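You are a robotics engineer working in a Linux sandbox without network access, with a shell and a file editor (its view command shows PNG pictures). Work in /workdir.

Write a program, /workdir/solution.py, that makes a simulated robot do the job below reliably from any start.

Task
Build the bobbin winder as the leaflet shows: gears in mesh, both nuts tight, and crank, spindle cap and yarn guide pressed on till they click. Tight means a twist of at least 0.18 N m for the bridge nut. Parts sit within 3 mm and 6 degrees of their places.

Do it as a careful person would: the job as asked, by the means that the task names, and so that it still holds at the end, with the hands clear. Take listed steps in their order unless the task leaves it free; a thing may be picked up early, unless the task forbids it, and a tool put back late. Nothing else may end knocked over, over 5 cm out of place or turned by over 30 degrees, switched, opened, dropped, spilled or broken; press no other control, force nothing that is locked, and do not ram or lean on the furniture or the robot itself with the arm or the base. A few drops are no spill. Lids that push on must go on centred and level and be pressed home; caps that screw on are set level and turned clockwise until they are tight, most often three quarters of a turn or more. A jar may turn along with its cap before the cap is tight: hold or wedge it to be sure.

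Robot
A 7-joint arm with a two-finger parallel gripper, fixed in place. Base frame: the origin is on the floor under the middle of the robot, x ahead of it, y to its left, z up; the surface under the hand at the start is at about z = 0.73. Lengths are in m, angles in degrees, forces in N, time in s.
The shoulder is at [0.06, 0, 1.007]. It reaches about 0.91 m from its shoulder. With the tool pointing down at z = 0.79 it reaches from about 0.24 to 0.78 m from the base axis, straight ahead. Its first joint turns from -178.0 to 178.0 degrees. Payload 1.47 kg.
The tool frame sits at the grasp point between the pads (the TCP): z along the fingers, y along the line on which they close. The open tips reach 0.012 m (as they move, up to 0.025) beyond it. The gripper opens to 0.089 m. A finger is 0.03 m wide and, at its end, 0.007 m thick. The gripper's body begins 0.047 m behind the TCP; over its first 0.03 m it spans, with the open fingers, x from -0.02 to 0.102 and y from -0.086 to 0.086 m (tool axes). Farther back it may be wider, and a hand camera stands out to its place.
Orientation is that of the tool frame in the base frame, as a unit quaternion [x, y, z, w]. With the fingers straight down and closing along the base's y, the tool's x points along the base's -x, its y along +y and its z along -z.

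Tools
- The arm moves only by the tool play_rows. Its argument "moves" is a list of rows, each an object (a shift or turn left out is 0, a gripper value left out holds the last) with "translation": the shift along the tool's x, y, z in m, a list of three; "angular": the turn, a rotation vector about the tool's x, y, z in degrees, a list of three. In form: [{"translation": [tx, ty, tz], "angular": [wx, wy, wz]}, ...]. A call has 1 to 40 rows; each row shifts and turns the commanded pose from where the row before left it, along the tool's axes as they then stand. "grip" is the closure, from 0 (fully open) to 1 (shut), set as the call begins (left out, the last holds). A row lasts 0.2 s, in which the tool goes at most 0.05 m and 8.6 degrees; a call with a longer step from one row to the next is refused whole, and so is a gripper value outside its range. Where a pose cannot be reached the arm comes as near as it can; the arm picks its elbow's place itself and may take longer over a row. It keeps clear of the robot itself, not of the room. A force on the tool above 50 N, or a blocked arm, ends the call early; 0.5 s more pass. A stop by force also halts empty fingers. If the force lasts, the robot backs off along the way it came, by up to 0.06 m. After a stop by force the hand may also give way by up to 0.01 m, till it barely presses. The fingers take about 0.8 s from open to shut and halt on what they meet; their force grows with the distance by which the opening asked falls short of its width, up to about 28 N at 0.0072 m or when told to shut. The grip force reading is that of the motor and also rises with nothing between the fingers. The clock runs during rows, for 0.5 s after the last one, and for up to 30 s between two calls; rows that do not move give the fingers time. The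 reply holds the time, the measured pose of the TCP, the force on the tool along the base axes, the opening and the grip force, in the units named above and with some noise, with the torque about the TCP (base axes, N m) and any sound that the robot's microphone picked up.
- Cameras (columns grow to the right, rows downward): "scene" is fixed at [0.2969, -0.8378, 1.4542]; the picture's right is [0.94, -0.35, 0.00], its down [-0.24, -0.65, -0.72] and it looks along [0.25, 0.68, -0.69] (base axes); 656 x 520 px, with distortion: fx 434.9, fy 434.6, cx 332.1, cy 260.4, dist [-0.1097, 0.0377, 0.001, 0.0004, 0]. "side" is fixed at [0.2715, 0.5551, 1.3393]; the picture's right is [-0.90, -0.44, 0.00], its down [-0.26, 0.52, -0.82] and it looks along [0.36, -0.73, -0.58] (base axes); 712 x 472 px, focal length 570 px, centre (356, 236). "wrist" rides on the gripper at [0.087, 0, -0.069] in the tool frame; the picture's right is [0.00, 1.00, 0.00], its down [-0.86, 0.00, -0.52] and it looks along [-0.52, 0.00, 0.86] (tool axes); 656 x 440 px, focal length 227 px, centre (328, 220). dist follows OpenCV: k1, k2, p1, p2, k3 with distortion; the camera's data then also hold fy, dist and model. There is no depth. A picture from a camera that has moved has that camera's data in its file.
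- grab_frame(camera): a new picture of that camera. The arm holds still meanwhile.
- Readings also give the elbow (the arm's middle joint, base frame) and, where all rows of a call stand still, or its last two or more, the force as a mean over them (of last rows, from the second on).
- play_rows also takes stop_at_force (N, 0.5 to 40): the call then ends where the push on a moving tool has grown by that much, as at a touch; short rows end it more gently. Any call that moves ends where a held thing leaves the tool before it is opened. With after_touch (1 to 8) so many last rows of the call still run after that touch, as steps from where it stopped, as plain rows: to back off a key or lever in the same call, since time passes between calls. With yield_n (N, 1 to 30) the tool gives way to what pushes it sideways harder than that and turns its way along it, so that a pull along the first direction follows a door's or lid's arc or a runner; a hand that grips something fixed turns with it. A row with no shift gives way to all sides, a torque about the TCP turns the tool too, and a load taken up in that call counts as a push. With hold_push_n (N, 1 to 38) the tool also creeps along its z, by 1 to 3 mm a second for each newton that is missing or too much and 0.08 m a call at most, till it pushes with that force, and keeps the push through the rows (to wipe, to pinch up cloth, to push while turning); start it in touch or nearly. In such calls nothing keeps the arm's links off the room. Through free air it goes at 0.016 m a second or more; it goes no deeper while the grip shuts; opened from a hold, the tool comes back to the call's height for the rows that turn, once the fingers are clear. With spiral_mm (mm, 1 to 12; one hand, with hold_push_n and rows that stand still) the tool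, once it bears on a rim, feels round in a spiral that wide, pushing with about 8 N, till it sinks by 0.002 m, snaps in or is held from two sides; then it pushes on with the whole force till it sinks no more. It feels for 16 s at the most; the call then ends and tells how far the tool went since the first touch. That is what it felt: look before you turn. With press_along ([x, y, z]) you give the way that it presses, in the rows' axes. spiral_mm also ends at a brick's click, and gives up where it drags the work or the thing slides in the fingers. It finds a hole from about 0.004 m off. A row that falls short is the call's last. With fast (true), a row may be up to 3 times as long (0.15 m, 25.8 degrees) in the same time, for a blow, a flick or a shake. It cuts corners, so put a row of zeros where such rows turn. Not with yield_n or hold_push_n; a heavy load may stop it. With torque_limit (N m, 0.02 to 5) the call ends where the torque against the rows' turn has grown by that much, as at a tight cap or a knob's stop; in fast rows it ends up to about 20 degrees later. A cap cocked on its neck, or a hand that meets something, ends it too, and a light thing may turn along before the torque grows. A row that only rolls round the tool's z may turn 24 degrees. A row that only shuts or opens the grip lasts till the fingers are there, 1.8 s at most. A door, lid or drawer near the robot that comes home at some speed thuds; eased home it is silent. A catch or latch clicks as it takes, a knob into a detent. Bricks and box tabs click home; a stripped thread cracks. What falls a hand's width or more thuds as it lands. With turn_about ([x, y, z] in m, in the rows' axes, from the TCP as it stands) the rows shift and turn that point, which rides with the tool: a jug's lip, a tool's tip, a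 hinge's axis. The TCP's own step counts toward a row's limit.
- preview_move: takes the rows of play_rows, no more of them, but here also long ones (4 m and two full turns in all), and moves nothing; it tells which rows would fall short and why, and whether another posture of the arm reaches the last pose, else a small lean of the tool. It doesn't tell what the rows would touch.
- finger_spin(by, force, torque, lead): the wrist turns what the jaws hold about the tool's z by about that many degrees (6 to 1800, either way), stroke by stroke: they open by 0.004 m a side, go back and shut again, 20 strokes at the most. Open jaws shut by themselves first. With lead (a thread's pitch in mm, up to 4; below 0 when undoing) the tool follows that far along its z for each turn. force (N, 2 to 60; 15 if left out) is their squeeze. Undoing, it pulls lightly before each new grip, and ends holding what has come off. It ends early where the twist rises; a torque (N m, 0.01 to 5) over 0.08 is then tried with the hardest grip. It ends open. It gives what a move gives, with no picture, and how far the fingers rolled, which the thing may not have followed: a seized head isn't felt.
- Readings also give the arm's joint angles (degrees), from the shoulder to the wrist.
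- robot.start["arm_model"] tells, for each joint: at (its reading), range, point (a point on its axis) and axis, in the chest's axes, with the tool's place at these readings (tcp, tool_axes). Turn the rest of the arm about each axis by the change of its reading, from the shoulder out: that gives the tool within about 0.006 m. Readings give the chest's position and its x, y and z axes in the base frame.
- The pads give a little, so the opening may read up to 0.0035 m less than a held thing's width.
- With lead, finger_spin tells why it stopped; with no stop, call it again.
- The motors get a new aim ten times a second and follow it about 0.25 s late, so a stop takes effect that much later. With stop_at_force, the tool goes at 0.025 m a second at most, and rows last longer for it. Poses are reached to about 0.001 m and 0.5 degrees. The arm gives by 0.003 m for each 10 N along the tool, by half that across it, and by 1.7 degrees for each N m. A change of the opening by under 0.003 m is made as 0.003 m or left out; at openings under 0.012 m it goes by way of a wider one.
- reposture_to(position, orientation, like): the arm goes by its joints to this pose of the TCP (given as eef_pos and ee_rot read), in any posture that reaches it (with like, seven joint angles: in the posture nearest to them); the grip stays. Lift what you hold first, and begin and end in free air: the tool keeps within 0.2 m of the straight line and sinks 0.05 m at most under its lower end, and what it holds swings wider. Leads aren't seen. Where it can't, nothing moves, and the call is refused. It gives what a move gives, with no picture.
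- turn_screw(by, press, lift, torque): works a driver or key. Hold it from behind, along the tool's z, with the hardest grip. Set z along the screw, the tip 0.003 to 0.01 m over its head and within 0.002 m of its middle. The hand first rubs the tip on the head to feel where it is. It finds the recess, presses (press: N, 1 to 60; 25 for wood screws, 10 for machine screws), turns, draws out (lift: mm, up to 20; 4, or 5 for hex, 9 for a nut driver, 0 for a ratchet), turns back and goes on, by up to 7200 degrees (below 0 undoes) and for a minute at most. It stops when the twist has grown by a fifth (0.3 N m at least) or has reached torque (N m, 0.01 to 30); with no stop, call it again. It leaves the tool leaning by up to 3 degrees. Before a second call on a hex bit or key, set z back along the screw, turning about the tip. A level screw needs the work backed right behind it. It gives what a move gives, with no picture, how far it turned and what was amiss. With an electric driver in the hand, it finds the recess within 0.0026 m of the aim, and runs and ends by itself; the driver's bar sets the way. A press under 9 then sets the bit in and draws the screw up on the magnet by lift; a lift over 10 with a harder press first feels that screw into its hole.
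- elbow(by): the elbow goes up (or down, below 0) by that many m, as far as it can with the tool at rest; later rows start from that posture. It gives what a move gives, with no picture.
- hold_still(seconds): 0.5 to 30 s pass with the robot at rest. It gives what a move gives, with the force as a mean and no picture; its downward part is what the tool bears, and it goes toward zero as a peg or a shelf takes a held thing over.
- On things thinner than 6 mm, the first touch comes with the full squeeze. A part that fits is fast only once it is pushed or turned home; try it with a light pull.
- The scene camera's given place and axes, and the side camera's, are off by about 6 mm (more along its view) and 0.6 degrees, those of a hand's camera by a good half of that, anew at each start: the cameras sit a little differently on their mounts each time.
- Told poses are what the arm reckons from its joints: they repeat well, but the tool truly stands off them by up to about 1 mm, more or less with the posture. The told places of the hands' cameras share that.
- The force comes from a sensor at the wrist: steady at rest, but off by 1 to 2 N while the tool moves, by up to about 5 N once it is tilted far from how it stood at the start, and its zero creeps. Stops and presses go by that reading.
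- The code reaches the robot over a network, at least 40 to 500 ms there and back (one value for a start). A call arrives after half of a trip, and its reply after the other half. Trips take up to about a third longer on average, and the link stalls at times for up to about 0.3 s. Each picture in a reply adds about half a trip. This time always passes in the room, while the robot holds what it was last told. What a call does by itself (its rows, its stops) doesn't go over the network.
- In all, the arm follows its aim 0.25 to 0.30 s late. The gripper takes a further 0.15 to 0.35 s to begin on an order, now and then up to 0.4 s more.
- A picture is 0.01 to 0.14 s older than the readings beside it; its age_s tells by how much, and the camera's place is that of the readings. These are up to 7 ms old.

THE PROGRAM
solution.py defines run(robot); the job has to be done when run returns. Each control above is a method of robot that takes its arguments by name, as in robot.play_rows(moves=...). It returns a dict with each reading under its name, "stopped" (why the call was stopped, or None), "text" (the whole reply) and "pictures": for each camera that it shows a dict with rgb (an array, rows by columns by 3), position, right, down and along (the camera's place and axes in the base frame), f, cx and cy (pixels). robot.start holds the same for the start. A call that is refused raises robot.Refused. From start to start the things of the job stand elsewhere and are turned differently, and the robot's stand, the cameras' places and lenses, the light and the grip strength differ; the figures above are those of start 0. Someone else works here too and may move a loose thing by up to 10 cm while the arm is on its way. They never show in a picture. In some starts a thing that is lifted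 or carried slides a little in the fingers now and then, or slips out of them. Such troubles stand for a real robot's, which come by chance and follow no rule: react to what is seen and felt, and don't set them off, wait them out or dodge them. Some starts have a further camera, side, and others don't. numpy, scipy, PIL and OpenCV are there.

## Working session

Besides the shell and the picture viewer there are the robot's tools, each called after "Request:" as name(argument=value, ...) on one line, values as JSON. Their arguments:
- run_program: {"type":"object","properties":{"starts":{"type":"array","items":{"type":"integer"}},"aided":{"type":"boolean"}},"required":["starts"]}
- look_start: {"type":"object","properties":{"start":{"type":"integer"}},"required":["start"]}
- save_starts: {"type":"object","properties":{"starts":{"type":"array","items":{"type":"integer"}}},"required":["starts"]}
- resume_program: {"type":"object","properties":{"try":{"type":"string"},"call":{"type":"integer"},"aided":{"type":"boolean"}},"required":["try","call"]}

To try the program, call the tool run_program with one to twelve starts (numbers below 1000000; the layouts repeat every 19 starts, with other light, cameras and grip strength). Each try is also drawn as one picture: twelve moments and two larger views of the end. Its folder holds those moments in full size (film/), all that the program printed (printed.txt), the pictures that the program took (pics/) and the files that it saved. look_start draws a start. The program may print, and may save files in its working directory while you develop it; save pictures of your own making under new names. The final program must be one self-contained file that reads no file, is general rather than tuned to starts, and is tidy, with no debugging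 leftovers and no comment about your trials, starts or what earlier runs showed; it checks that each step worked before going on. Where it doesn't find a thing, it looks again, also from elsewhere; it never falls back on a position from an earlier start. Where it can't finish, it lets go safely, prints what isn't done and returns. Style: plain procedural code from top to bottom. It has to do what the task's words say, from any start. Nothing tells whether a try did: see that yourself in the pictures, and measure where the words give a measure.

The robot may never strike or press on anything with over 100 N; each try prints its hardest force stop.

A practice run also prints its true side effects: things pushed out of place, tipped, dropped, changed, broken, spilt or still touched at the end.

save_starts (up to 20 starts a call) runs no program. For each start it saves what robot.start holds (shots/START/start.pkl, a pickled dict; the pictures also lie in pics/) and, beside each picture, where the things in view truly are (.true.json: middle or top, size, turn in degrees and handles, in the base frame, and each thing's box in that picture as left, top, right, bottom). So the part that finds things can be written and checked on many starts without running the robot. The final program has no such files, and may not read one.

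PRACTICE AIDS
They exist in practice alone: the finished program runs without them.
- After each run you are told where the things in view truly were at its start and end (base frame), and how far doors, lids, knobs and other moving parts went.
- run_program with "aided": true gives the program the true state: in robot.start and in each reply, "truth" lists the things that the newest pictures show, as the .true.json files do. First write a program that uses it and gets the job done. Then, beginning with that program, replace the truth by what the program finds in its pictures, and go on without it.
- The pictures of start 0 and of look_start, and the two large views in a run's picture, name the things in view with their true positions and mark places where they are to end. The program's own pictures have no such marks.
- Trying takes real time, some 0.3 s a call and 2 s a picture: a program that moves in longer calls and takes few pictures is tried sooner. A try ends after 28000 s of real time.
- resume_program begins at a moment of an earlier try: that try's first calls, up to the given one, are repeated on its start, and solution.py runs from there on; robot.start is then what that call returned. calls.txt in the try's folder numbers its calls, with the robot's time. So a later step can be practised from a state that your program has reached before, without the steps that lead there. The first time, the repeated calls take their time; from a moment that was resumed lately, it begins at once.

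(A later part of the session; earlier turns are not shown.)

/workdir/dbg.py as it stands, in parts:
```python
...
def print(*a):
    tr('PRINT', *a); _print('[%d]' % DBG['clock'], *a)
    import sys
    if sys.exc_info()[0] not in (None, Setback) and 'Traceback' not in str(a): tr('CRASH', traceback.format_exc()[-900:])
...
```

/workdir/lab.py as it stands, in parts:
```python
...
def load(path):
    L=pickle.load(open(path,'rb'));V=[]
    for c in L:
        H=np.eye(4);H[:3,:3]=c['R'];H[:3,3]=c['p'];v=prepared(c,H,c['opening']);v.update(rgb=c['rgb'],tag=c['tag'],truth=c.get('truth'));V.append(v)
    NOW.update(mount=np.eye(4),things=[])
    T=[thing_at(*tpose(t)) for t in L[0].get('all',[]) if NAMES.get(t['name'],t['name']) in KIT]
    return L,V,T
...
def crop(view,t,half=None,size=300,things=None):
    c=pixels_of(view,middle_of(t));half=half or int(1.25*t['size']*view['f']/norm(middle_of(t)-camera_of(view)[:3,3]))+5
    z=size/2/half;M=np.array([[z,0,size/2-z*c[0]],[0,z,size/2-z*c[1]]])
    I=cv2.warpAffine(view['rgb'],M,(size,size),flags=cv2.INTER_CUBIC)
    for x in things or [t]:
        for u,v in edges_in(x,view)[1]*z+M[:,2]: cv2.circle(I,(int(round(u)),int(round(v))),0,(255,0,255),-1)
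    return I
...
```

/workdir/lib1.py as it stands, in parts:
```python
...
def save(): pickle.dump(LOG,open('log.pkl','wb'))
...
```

Request:
run_program(starts=[130,131,132,133,134,135,136,137])

```text
start 130: the program ran to its end; ended at 1339 s after 716 calls; force stops 0; side effects: none; picture: runs/036_start130/film.png
truly, at the start (base frame, m): spindle gear middle [0.653, 0.303, 0.8], turned 1.0 degrees; double gear middle [0.623, 0.227, 0.748], turned -179.0 degrees; large gear middle [0.488, 0.289, 0.768], turned -16.0 degrees; spacer middle [0.718, 0.174, 0.749], turned -142.0 degrees; spacer middle [0.658, 0.357, 0.749], turned 24.0 degrees; bridge middle [0.652, -0.013, 0.735], turned -89.0 degrees; drive collar middle [0.509, -0.392, 0.736], turned -132.0 degrees; wooden bobbin middle [0.782, -0.445, 0.763], turned 104.0 degrees; tension disc middle [0.759, -0.262, 0.734], turned -157.0 degrees; tension weight middle [0.52, -0.302, 0.739], turned 74.0 degrees; bridge nut middle [0.648, -0.324, 0.736], turned 84.0 degrees; bridge nut middle [0.345, -0.394, 0.736], turned 65.0 degrees; crank middle [0.396, -0.153, 0.741], turned 130.0 degrees; spindle cap middle [0.495, -0.252, 0.739], turned 87.0 degrees; yarn guide middle [0.742, -0.065, 0.738], turned 132.0 degrees; winder base middle [0.563, 0.01, 0.766], turned -90.0 degrees
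truly, at the end (base frame, m): spindle gear middle [0.563, -0.03, 0.81], turned -33.0 degrees; double gear middle [0.563, 0.022, 0.758], turned 163.0 degrees; large gear middle [0.563, 0.082, 0.778], turned -34.0 degrees; spacer middle [0.564, 0.145, 0.759], turned 113.0 degrees; spacer middle [0.563, -0.072, 0.759], turned 54.0 degrees; bridge middle [0.563, 0.036, 0.783], turned -90.0 degrees; drive collar middle [0.563, -0.03, 0.798], turned -90.0 degrees; wooden bobbin middle [0.563, -0.03, 0.837], turned 149.0 degrees; tension disc middle [0.535, -0.12, 0.774], turned -113.0 degrees; tension weight middle [0.535, -0.12, 0.788], turned 91.0 degrees; bridge nut middle [0.563, 0.145, 0.794], turned 162.0 degrees; bridge nut middle [0.563, -0.072, 0.794], turned 70.0 degrees; crank middle [0.564, 0.062, 0.826], turned -88.0 degrees; spindle cap middle [0.563, -0.03, 0.88], turned 107.0 degrees; yarn guide middle [0.591, -0.12, 0.775], turned 43.0 degrees; winder base middle [0.563, 0.01, 0.766], turned -90.0 degrees
Beginning again: the yarn guide needed a second look.
The bobbin winder is built.

start 131: the program ran to its end; ended at 1630 s after 899 calls; force stops 0; side effects: none; picture: runs/036_start131/film.png
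truly, at the start (base frame, m): spindle gear middle [0.748, 0.38, 0.8], turned 7.0 degrees; double gear middle [0.644, 0.413, 0.748], turned 101.0 degrees; large gear middle [0.414, 0.11, 0.768], turned -79.0 degrees; spacer middle [0.511, 0.227, 0.749], turned 159.0 degrees; spacer middle [0.587, 0.302, 0.749], turned 84.0 degrees; bridge middle [0.668, 0.001, 0.735], turned -94.0 degrees; drive collar middle [0.423, -0.151, 0.736], turned -175.0 degrees; wooden bobbin middle [0.446, -0.029, 0.763], turned -172.0 degrees; tension disc middle [0.393, -0.266, 0.734], turned 53.0 degrees; tension weight middle [0.651, -0.28, 0.739], turned 64.0 degrees; bridge nut middle [0.707, -0.262, 0.736], turned -47.0 degrees; bridge nut middle [0.79, -0.33, 0.736], turned -70.0 degrees; crank middle [0.726, -0.195, 0.741], turned 95.0 degrees; spindle cap middle [0.599, -0.195, 0.739], turned 128.0 degrees; yarn guide middle [0.576, -0.274, 0.738], turned -20.0 degrees; locking pin middle [0.496, 0.503, 0.758], turned -90.0 degrees
truly, at the end (base frame, m): spindle gear middle [0.563, -0.03, 0.81], turned -67.0 degrees; double gear middle [0.563, 0.022, 0.758], turned 31.0 degrees; large gear middle [0.563, 0.082, 0.778], turned -80.0 degrees; spacer middle [0.563, 0.145, 0.759], turned -142.0 degrees; spacer middle [0.562, -0.072, 0.759], turned 113.0 degrees; bridge middle [0.563, 0.036, 0.783], turned -90.0 degrees; drive collar middle [0.563, -0.03, 0.798], turned -103.0 degrees; wooden bobbin middle [0.563, -0.031, 0.837], turned 172.0 degrees; tension disc middle [0.534, -0.12, 0.774], turned -171.0 degrees; tension weight middle [0.534, -0.12, 0.788], turned 96.0 degrees; bridge nut middle [0.563, 0.145, 0.794], turned 47.0 degrees; bridge nut middle [0.563, -0.072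, 0.794], turned -171.0 degrees; crank middle [0.563, 0.062, 0.826], turned -90.0 degrees; spindle cap middle [0.563, -0.03, 0.88], turned 114.0 degrees; yarn guide middle [0.59, -0.12, 0.775], turned -63.0 degrees; winder base middle [0.563, 0.01, 0.766], turned -90.0 degrees
Beginning again: the spindle gear slipped out of the fingers.
Beginning again: the spindle gear slipped out of the fingers.
Beginning again: something is no longer where it was.
Beginning again: the yarn guide needed a second look.
The bobbin winder is built.

start 132: the program ran to its end; ended at 1445 s after 786 calls; force stops 0; side effects: none; picture: runs/036_start132/film.png
truly, at the start (base frame, m): spindle gear middle [0.529, 0.341, 0.8], turned -65.0 degrees; double gear middle [0.285, 0.246, 0.748], turned -25.0 degrees; large gear middle [0.684, 0.411, 0.769], turned 31.0 degrees; spacer middle [0.388, 0.236, 0.749], turned -99.0 degrees; spacer middle [0.647, 0.301, 0.749], turned 2.0 degrees; bridge middle [0.689, 0.129, 0.735], turned -104.0 degrees; drive collar middle [0.827, -0.209, 0.736], turned -109.0 degrees; wooden bobbin middle [0.607, -0.349, 0.763], turned 59.0 degrees; tension disc middle [0.679, -0.26, 0.734], turned 6.0 degrees; tension weight middle [0.612, -0.257, 0.739], turned -24.0 degrees; bridge nut middle [0.527, -0.29, 0.736], turned 177.0 degrees; bridge nut middle [0.587, -0.193, 0.736], turned -126.0 degrees; crank middle [0.505, -0.385, 0.741], turned 10.0 degrees; spindle cap middle [0.398, -0.177, 0.739], turned -13.0 degrees; yarn guide middle [0.509, -0.168, 0.738], turned -116.0 degrees; winder base middle [0.563, 0.06, 0.766], turned -90.0 degrees
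truly, at the end (base frame, m): spindle gear middle [0.562, 0.019, 0.81], turned -109.0 degrees; double gear middle [0.562, 0.072, 0.758], turned -60.0 degrees; large gear middle [0.563, 0.132, 0.778], turned 11.0 degrees; spacer middle [0.561, -0.022, 0.759], turned -69.0 degrees; spacer middle [0.563, 0.195, 0.759], turned 62.0 degrees; bridge middle [0.562, 0.086, 0.783], turned -90.0 degrees; drive collar middle [0.562, 0.019, 0.798], turned -94.0 degrees; wooden bobbin middle [0.562, 0.019, 0.837], turned 91.0 degrees; tension disc middle [0.533, -0.07, 0.774], turned 66.0 degrees; tension weight middle [0.533, -0.07, 0.788], turned -9.0 degrees; bridge nut middle [0.562, -0.022, 0.794], turned 105.0 degrees; bridge nut middle [0.563, 0.195, 0.794], turned -167.0 degrees; crank middle [0.563, 0.112, 0.826], turned -89.0 degrees; spindle cap middle [0.562, 0.019, 0.88], turned 17.0 degrees; yarn guide middle [0.589, -0.07, 0.775], turned -94.0 degrees; winder base middle [0.562, 0.06, 0.766], turned -90.0 degrees
Beginning again: the nut needed a second look.
Beginning again: something is no longer where it was.
Beginning again: the yarn guide needed a second look.
The bobbin winder is built.

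start 133: the program ran to its end; ended at 1420 s after 739 calls; force stops 0; side effects: none; picture: runs/036_start133/film.png
truly, at the start (base frame, m): spindle gear middle [0.881, 0.115, 0.8], turned -85.0 degrees; double gear middle [0.657, 0.035, 0.748], turned 17.0 degrees; large gear middle [0.547, 0.18, 0.77], turned -1.0 degrees; spacer middle [0.743, -0.128, 0.749], turned 8.0 degrees; spacer middle [0.452, -0.125, 0.749], turned -8.0 degrees; bridge middle [0.677, -0.188, 0.735], turned 85.0 degrees; drive collar middle [0.614, -0.414, 0.736], turned -91.0 degrees; wooden bobbin middle [0.548, -0.513, 0.763], turned 70.0 degrees; tension disc middle [0.43, -0.558, 0.734], turned 52.0 degrees; tension weight middle [0.496, -0.396, 0.739], turned 40.0 degrees; bridge nut middle [0.424, -0.194, 0.736], turned 1.0 degrees; bridge nut middle [0.368, -0.32, 0.736], turned -118.0 degrees; crank middle [0.382, -0.426, 0.741], turned 22.0 degrees; spindle cap middle [0.56, -0.459, 0.739], turned -166.0 degrees; yarn guide middle [0.639, -0.496, 0.738], turned 14.0 degrees; winder base middle [0.563, -0.19, 0.766], turned -90.0 degrees
truly, at the end (base frame, m): spindle gear middle [0.563, -0.23, 0.81], turned -169.0 degrees; double gear middle [0.563, -0.178, 0.758], turned 2.0 degrees; large gear middle [0.563, -0.118, 0.778], turned -30.0 degrees; spacer middle [0.562, -0.272, 0.759], turned 129.0 degrees; spacer middle [0.563, -0.055, 0.759], turned -83.0 degrees; bridge middle [0.563, -0.163, 0.783], turned -90.0 degrees; drive collar middle [0.562, -0.231, 0.798], turned -93.0 degrees; wooden bobbin middle [0.563, -0.23, 0.837], turned 85.0 degrees; tension disc middle [0.535, -0.32, 0.774], turned 37.0 degrees; tension weight middle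 [0.534, -0.32, 0.788], turned 54.0 degrees; bridge nut middle [0.562, -0.055, 0.794], turned 19.0 degrees; bridge nut middle [0.562, -0.272, 0.794], turned -96.0 degrees; crank middle [0.563, -0.138, 0.826], turned -89.0 degrees; spindle cap middle [0.563, -0.23, 0.88], turned -149.0 degrees; yarn guide middle [0.59, -0.32, 0.775], turned -110.0 degrees; winder base middle [0.562, -0.19, 0.766], turned -90.0 degrees
Beginning again: the crank needed a second look.
Beginning again: the tension weight needed a second look.
The bobbin winder is built.

start 134: the program ran to its end; ended at 1360 s after 755 calls; force stops 0; side effects: none; picture: runs/036_start134/film.png
truly, at the start (base frame, m): spindle gear middle [0.457, -0.043, 0.8], turned -110.0 degrees; double gear middle [0.729, 0.145, 0.748], turned -88.0 degrees; large gear middle [0.488, 0.25, 0.768], turned 28.0 degrees; spacer middle [0.743, 0.074, 0.749], turned -129.0 degrees; spacer middle [0.643, 0.411, 0.749], turned -100.0 degrees; bridge middle [0.702, -0.091, 0.735], turned -89.0 degrees; drive collar middle [0.593, -0.269, 0.736], turned 131.0 degrees; wooden bobbin middle [0.742, -0.431, 0.763], turned -158.0 degrees; tension disc middle [0.596, -0.448, 0.734], turned -66.0 degrees; tension weight middle [0.619, -0.35, 0.739], turned 38.0 degrees; bridge nut middle [0.502, -0.131, 0.736], turned 11.0 degrees; bridge nut middle [0.835, -0.287, 0.736], turned -141.0 degrees; crank middle [0.45, -0.411, 0.741], turned 160.0 degrees; spindle cap middle [0.504, -0.346, 0.739], turned -52.0 degrees; yarn guide middle [0.42, -0.288, 0.738], turned -147.0 degrees; winder base middle [0.613, -0.04, 0.766], turned -90.0 degrees
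truly, at the end (base frame, m): spindle gear middle [0.612, -0.08, 0.81], turned -147.0 degrees; double gear middle [0.612, -0.028, 0.758], turned -92.0 degrees; large gear middle [0.612, 0.032, 0.778], turned 1.0 degrees; spacer middle [0.611, 0.095, 0.759], turned 142.0 degrees; spacer middle [0.613, -0.121, 0.759], turned -70.0 degrees; bridge middle [0.612, -0.014, 0.783], turned -90.0 degrees; drive collar middle [0.613, -0.08, 0.798], turned 114.0 degrees; wooden bobbin middle [0.613, -0.081, 0.837], turned 152.0 degrees; tension disc middle [0.585, -0.17, 0.774], turned -51.0 degrees; tension weight middle [0.585, -0.17, 0.788], turned 53.0 degrees; bridge nut middle [0.612, 0.095, 0.794], turned -1.0 degrees; bridge nut middle [0.612, -0.122, 0.794], turned 141.0 degrees; crank middle [0.612, 0.012, 0.826], turned -89.0 degrees; spindle cap middle [0.612, -0.08, 0.88], turned -22.0 degrees; yarn guide middle [0.641, -0.17, 0.775], turned -109.0 degrees; winder base middle [0.612, -0.04, 0.766], turned -90.0 degrees
Beginning again: something is no longer where it was.
Beginning again: the yarn guide needed a second look.
The bobbin winder is built.

start 135: the program ran to its end; ended at 1436 s after 797 calls; force stops 0; side effects: none; picture: runs/036_start135/film.png
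truly, at the start (base frame, m): spindle gear middle [0.391, 0.195, 0.8], turned -68.0 degrees; double gear middle [0.559, 0.312, 0.748], turned -75.0 degrees; large gear middle [0.354, 0.096, 0.768], turned -8.0 degrees; spacer middle [0.554, 0.204, 0.749], turned 141.0 degrees; spacer middle [0.612, 0.23, 0.749], turned 20.0 degrees; bridge middle [0.697, -0.028, 0.735], turned 76.0 degrees; drive collar middle [0.813, -0.325, 0.736], turned 161.0 degrees; wooden bobbin middle [0.666, -0.469, 0.763], turned -177.0 degrees; tension disc middle [0.624, -0.208, 0.734], turned -99.0 degrees; tension weight middle [0.686, -0.317, 0.739], turned 117.0 degrees; bridge nut middle [0.576, -0.368, 0.736], turned 176.0 degrees; bridge nut middle [0.442, -0.216, 0.736], turned -64.0 degrees; crank middle [0.447, -0.013, 0.741], turned 112.0 degrees; spindle cap middle [0.503, -0.358, 0.739], turned -129.0 degrees; yarn guide middle [0.515, -0.195, 0.738], turned -8.0 degrees; winder base middle [0.563, 0.01, 0.766], turned -90.0 degrees
truly, at the end (base frame, m): spindle gear middle [0.563, -0.03, 0.81], turned -119.0 degrees; double gear middle [0.562, 0.022, 0.758], turned -101.0 degrees; large gear middle [0.563, 0.082, 0.778], turned -16.0 degrees; spacer middle [0.563, 0.145, 0.759], turned 36.0 degrees; spacer middle [0.562, -0.072, 0.759], turned 50.0 degrees; bridge middle [0.562, 0.036, 0.783], turned -90.0 degrees; drive collar middle [0.563, -0.03, 0.798], turned 117.0 degrees; wooden bobbin middle [0.563, -0.031, 0.837], turned -101.0 degrees; tension disc middle [0.534, -0.12, 0.774], turned -53.0 degrees; tension weight middle [0.535, -0.12, 0.788], turned 132.0 degrees; bridge nut middle [0.562, -0.072, 0.794], turned 60.0 degrees; bridge nut middle [0.563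, 0.145, 0.794], turned -45.0 degrees; crank middle [0.563, 0.062, 0.826], turned -91.0 degrees; spindle cap middle [0.563, -0.03, 0.88], turned -84.0 degrees; yarn guide middle [0.59, -0.12, 0.775], turned -72.0 degrees; winder base middle [0.563, 0.01, 0.766], turned -90.0 degrees
Beginning again: the bridge slipped out of the fingers.
Beginning again: the bridge slipped out of the fingers.
Beginning again: the yarn guide needed a second look.
The bobbin winder is built.

start 136: the program ran to its end; ended at 1370 s after 778 calls; force stops 0; side effects: none; picture: runs/036_start136/film.png
truly, at the start (base frame, m): spindle gear middle [0.419, 0.386, 0.8], turned -87.0 degrees; double gear middle [0.398, 0.084, 0.748], turned -57.0 degrees; large gear middle [0.454, 0.272, 0.768], turned -50.0 degrees; spacer middle [0.696, 0.346, 0.749], turned -131.0 degrees; spacer middle [0.72, 0.076, 0.749], turned 114.0 degrees; bridge middle [0.657, 0.044, 0.735], turned -86.0 degrees; drive collar middle [0.702, -0.115, 0.736], turned -67.0 degrees; wooden bobbin middle [0.637, -0.295, 0.763], turned 4.0 degrees; tension disc middle [0.745, -0.27, 0.734], turned 41.0 degrees; tension weight middle [0.502, -0.287, 0.739], turned 125.0 degrees; bridge nut middle [0.437, -0.221, 0.736], turned -150.0 degrees; bridge nut middle [0.522, -0.23, 0.736], turned -154.0 degrees; crank middle [0.381, -0.049, 0.741], turned -110.0 degrees; spindle cap middle [0.612, -0.238, 0.739], turned 135.0 degrees; yarn guide middle [0.863, -0.305, 0.738], turned -106.0 degrees; winder base middle [0.563, 0.01, 0.766], turned -90.0 degrees
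truly, at the end (base frame, m): spindle gear middle [0.563, -0.03, 0.81], turned -134.0 degrees; double gear middle [0.563, 0.022, 0.758], turned -74.0 degrees; large gear middle [0.563, 0.082, 0.778], turned -64.0 degrees; spacer middle [0.563, -0.071, 0.759], turned -70.0 degrees; spacer middle [0.563, 0.145, 0.759], turned 24.0 degrees; bridge middle [0.563, 0.037, 0.783], turned -90.0 degrees; drive collar middle [0.563, -0.03, 0.798], turned 12.0 degrees; wooden bobbin middle [0.563, -0.03, 0.837], turned 34.0 degrees; tension disc middle [0.535, -0.12, 0.774], turned 86.0 degrees; tension weight middle [0.535, -0.12, 0.788], turned -174.0 degrees; bridge nut middle [0.563, -0.072, 0.794], turned 127.0 degrees; bridge nut middle [0.563, 0.145, 0.794], turned -77.0 degrees; crank middle [0.563, 0.062, 0.826], turned -91.0 degrees; spindle cap middle [0.563, -0.03, 0.88], turned 166.0 degrees; yarn guide middle [0.591, -0.12, 0.775], turned -86.0 degrees; winder base middle [0.563, 0.01, 0.766], turned -90.0 degrees
Beginning again: something is no longer where it was.
Beginning again: the nut needed a second look.
Beginning again: the yarn guide needed a second look.
The bobbin winder is built.

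start 137: the program ran to its end; ended at 1900 s after 1102 calls; force stops 0; side effects: none; picture: runs/036_start137/film.png
truly, at the start (base frame, m): spindle gear middle [0.515, 0.126, 0.8], turned 55.0 degrees; double gear middle [0.663, 0.055, 0.748], turned 24.0 degrees; large gear middle [0.338, 0.094, 0.768], turned 24.0 degrees; spacer middle [0.772, 0.056, 0.749], turned -17.0 degrees; spacer middle [0.683, 0.247, 0.749], turned -13.0 degrees; bridge middle [0.732, -0.139, 0.735], turned -97.0 degrees; drive collar middle [0.419, -0.548, 0.736], turned -107.0 degrees; wooden bobbin middle [0.635, -0.577, 0.763], turned -110.0 degrees; tension disc middle [0.773, -0.438, 0.734], turned 133.0 degrees; tension weight middle [0.35, -0.522, 0.739], turned 52.0 degrees; bridge nut middle [0.414, -0.125, 0.736], turned -134.0 degrees; bridge nut middle [0.589, -0.679, 0.736], turned 161.0 degrees; crank middle [0.531, -0.417, 0.741], turned 22.0 degrees; spindle cap middle [0.317, -0.339, 0.739], turned 150.0 degrees; yarn guide middle [0.71, -0.326, 0.738], turned 50.0 degrees; locking pin middle [0.496, 0.303, 0.758], turned -90.0 degrees
truly, at the end (base frame, m): spindle gear middle [0.563, -0.23, 0.81], turned 73.0 degrees; double gear middle [0.562, -0.178, 0.758], turned -10.0 degrees; large gear middle [0.563, -0.118, 0.778], turned -17.0 degrees; spacer middle [0.562, -0.055, 0.759], turned -107.0 degrees; spacer middle [0.563, -0.271, 0.759], turned 33.0 degrees; bridge middle [0.563, -0.163, 0.783], turned -90.0 degrees; drive collar middle [0.564, -0.23, 0.798], turned -73.0 degrees; wooden bobbin middle [0.563, -0.231, 0.837], turned -156.0 degrees; tension disc middle [0.535, -0.32, 0.774], turned 60.0 degrees; tension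 weight middle [0.535, -0.32, 0.788], turned 21.0 degrees; bridge nut middle [0.563, -0.055, 0.794], turned -100.0 degrees; bridge nut middle [0.563, -0.272, 0.794], turned 119.0 degrees; crank middle [0.563, -0.138, 0.826], turned -89.0 degrees; spindle cap middle [0.563, -0.23, 0.88], turned -176.0 degrees; yarn guide middle [0.591, -0.32, 0.775], turned -132.0 degrees; winder base middle [0.563, -0.19, 0.766], turned -90.0 degrees
Beginning again: the spindle gear slipped out of the fingers.
Beginning again: the spindle gear slipped out of the fingers.
Beginning again: the crank slipped out of the fingers.
Beginning again: the yarn guide needed a second look.
Beginning again: the tension weight rests otherwise than it seemed.
The bobbin winder is built.
```

```bash
cd /workdir; md5sum solution.py; ls runs/036_start137 runs/036_start137/film; ls runs/036_start137/pics | grep png | tail -22; tail -95 runs/036_start137/calls.txt | cut -c1-130 | head -5
```

```text
5b419672d3a3010e82ac17023d76894d  solution.py
runs/036_start137:
calls.txt
film
film.png
pics
printed.txt
solution.py

runs/036_start137/film:
00_0s.png
01_47s.png
02_123s.png
03_174s.png
04_292s.png
05_449s.png
06_698s.png
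07_906s.png
08_1115s.png
09_1306s.png
10_1608s.png
11_1900s.png
850_wrist.png
859_wrist.png
867_wrist.png
872_wrist.png
875_wrist.png
890_wrist.png
894_wrist.png
902_wrist.png
908_wrist.png
912_wrist.png
915_wrist.png
924_wrist.png
930_wrist.png
935_wrist.png
948_wrist.png
951_wrist.png
966_wrist.png
969_wrist.png
977_wrist.png
982_wrist.png
987_wrist.png
989_wrist.png
1007 1738.7 s play_rows
1008 1740.4 s play_rows
1009 1742.2 s play_rows
1010 1744.0 s play_rows
1011 1745.4 s play_rows
```

View /workdir/runs/036_start137/film.png

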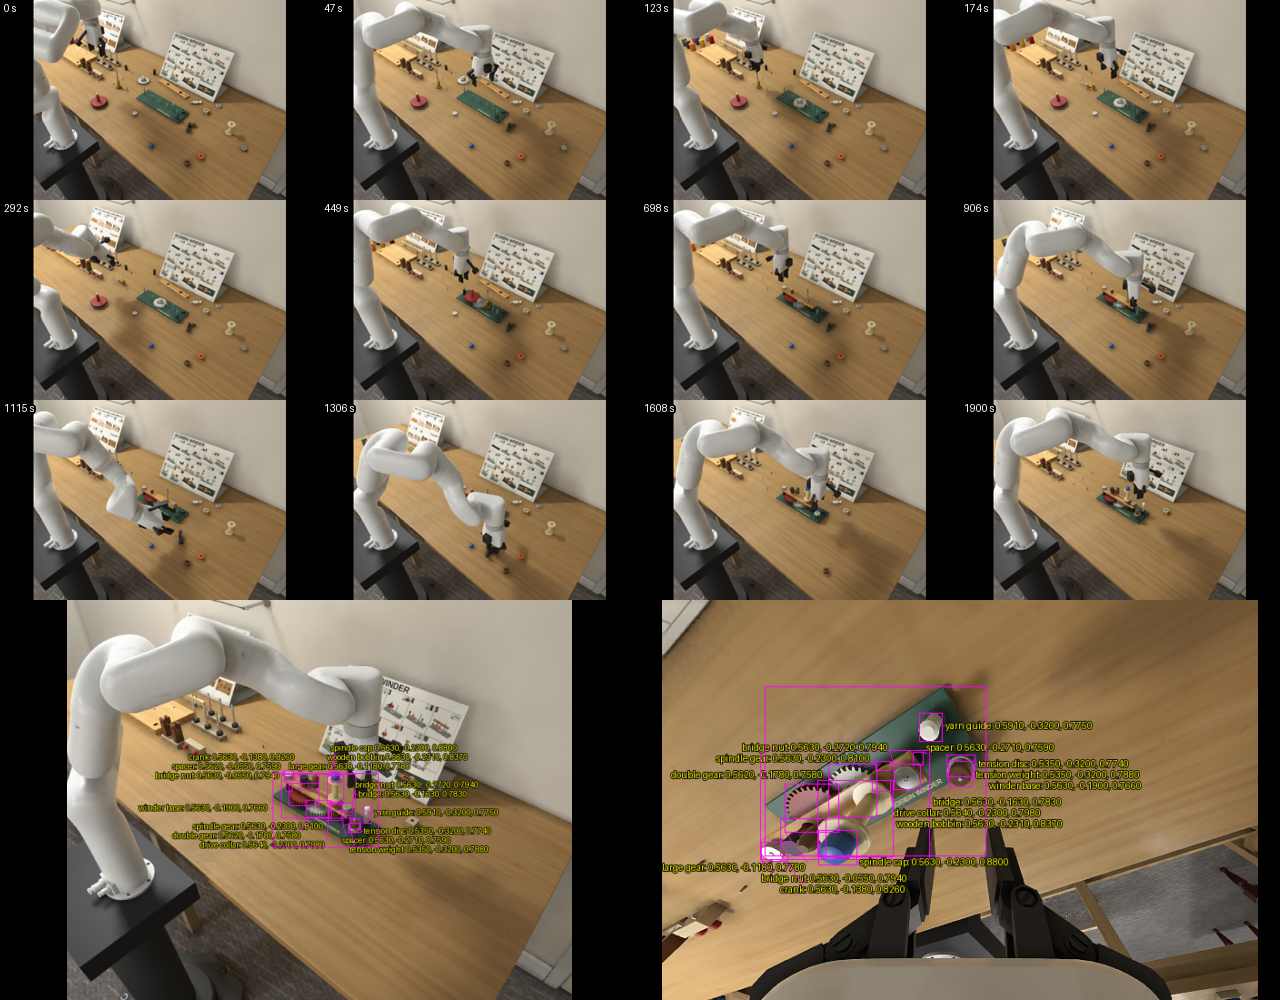

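```bash
cd /workdir && python - <<'E'
import glob,os,json
from PIL import Image, ImageDraw
F=sorted(glob.glob('runs/036_start137/pics/*_wrist.png'),key=lambda f:int(os.path.basename(f).split('_')[0]))[-10:]
W=Image.new('RGB',(5*300,2*300))
for k,f in enumerate(F):
    im=Image.open(f).convert('RGB').crop((238,90,418,270)).resize((300,300),Image.BICUBIC)
    ImageDraw.Draw(im).text((4,4),os.path.basename(f),fill=(255,255,0)); W.paste(im,(k%5*300,k//5*300))
    print(os.path.basename(f),json.load(open(f[:-3]+'json'))['position'])
W.save('v/a.png')
E
```

```text
1100_wrist.png [0.2304, -0.4901, 0.9346]
1102_wrist.png [0.2648, -0.5009, 0.8957]
1109_wrist.png [0.3753, -0.5371, 0.9243]
1112_wrist.png [0.3766, -0.5333, 0.8699]
1125_wrist.png [0.1707, -0.6391, 0.8426]
1128_wrist.png [0.1946, -0.6215, 0.7971]
1144_wrist.png [0.3523, -0.5845, 0.9206]
1147_wrist.png [0.3505, -0.5878, 0.8659]
1157_wrist.png [0.6121, -0.3616, 0.9231]
1165_wrist.png [0.6101, -0.3617, 0.9395]
```

View /workdir/v/a.png

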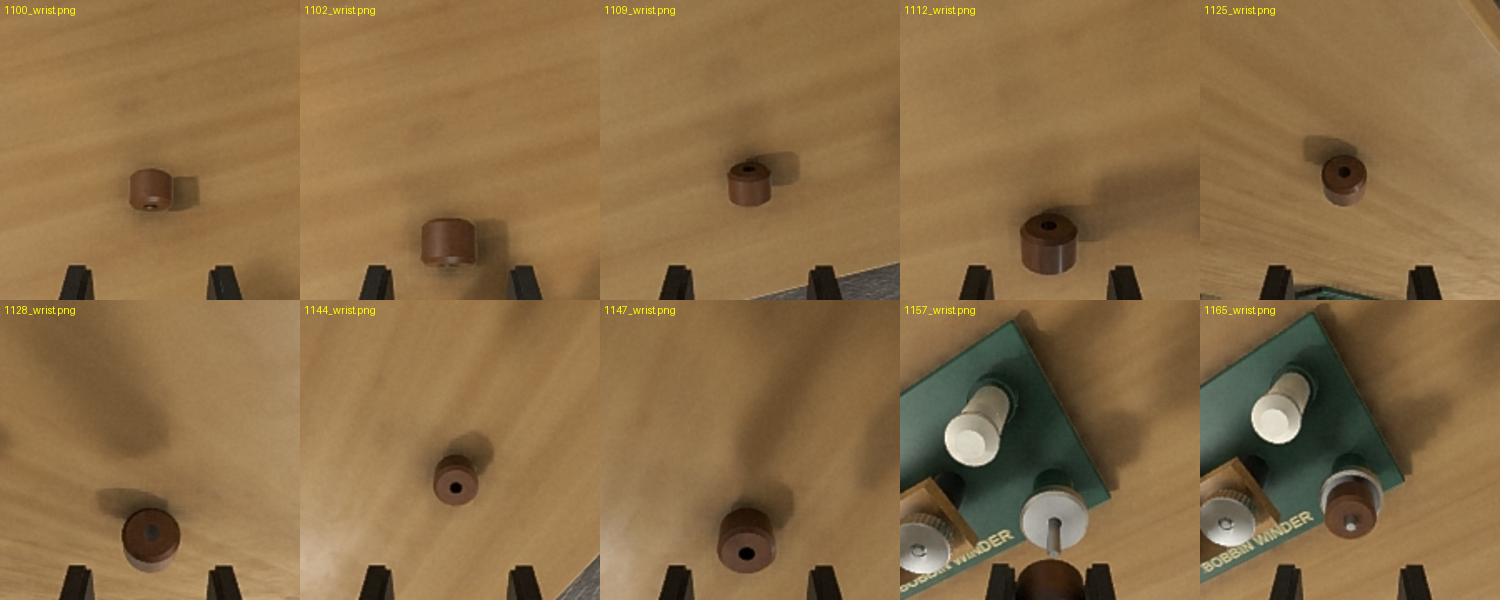

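```bash
cd /workdir && python - <<'E'
import glob,os,json,numpy as np
from PIL import Image, ImageDraw
F=sorted(glob.glob('runs/036_start137/pics/*_wrist.png'),key=lambda f:int(os.path.basename(f).split('_')[0]))
P=np.array([0.35,-0.522,0.739]);out=[]
for f in F:
    c=json.load(open(f[:-3]+'json'));d=P-c['position'];z=d@c['along']
    if z<0.05 or np.linalg.norm(d)>0.42: continue
    u,v=d@c['right']/z*c['f']+c['cx'],d@c['down']/z*c['f']+c['cy']
    if 20<u<636 and 20<v<330: out.append((f,u,v,0.04*c['f']/z))
print(len(out));out=out[-24:]
W=Image.new('RGB',(8*190,3*190))
for k,(f,u,v,h) in enumerate(out):
    im=Image.open(f).convert('RGB').resize((190,190),Image.BICUBIC,box=(max(0,u-h),max(0,v-h),min(656,u+h),min(440,v+h)))
    ImageDraw.Draw(im).text((4,4),os.path.basename(f),fill=(255,255,0)); W.paste(im,(k%8*190,k//8*190))
W.save('v/a.png')
E
```

```text
41
```

View /workdir/v/a.png

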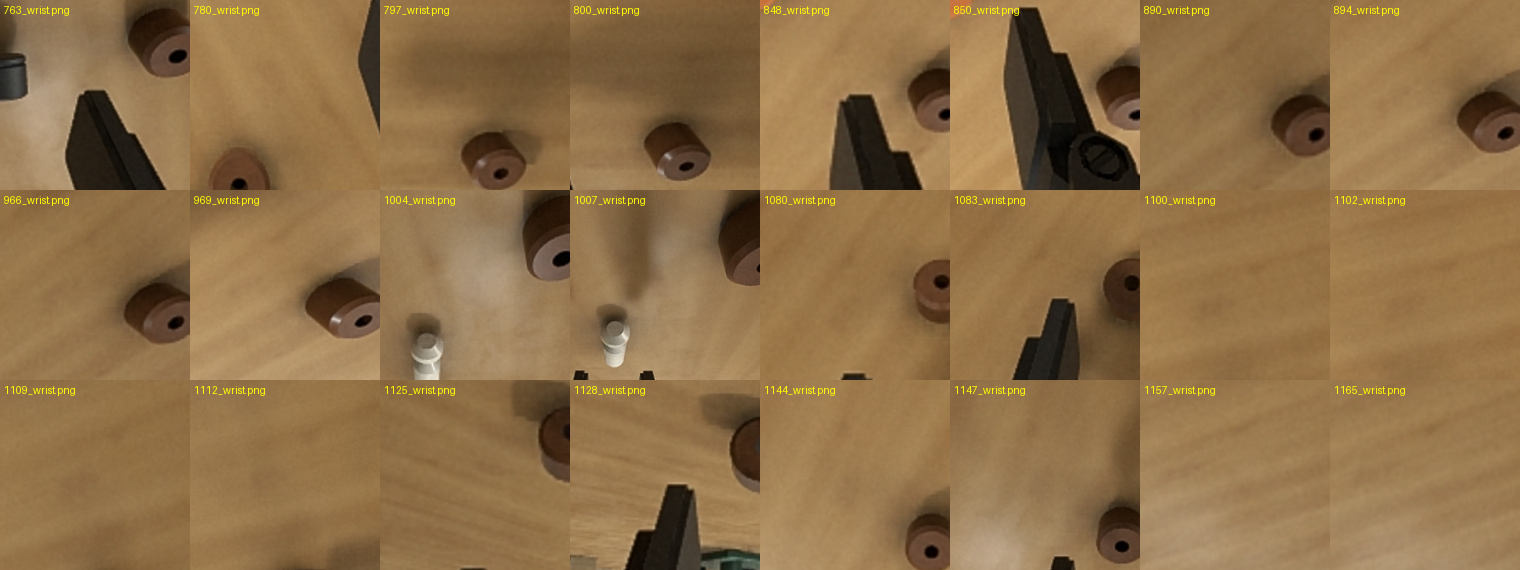

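```bash
cd /workdir; df -h /workdir | tail -1; du -sh runs
```

```text
/dev/vda        252G  2.7G   79G   4% /
1.2G	runs
```

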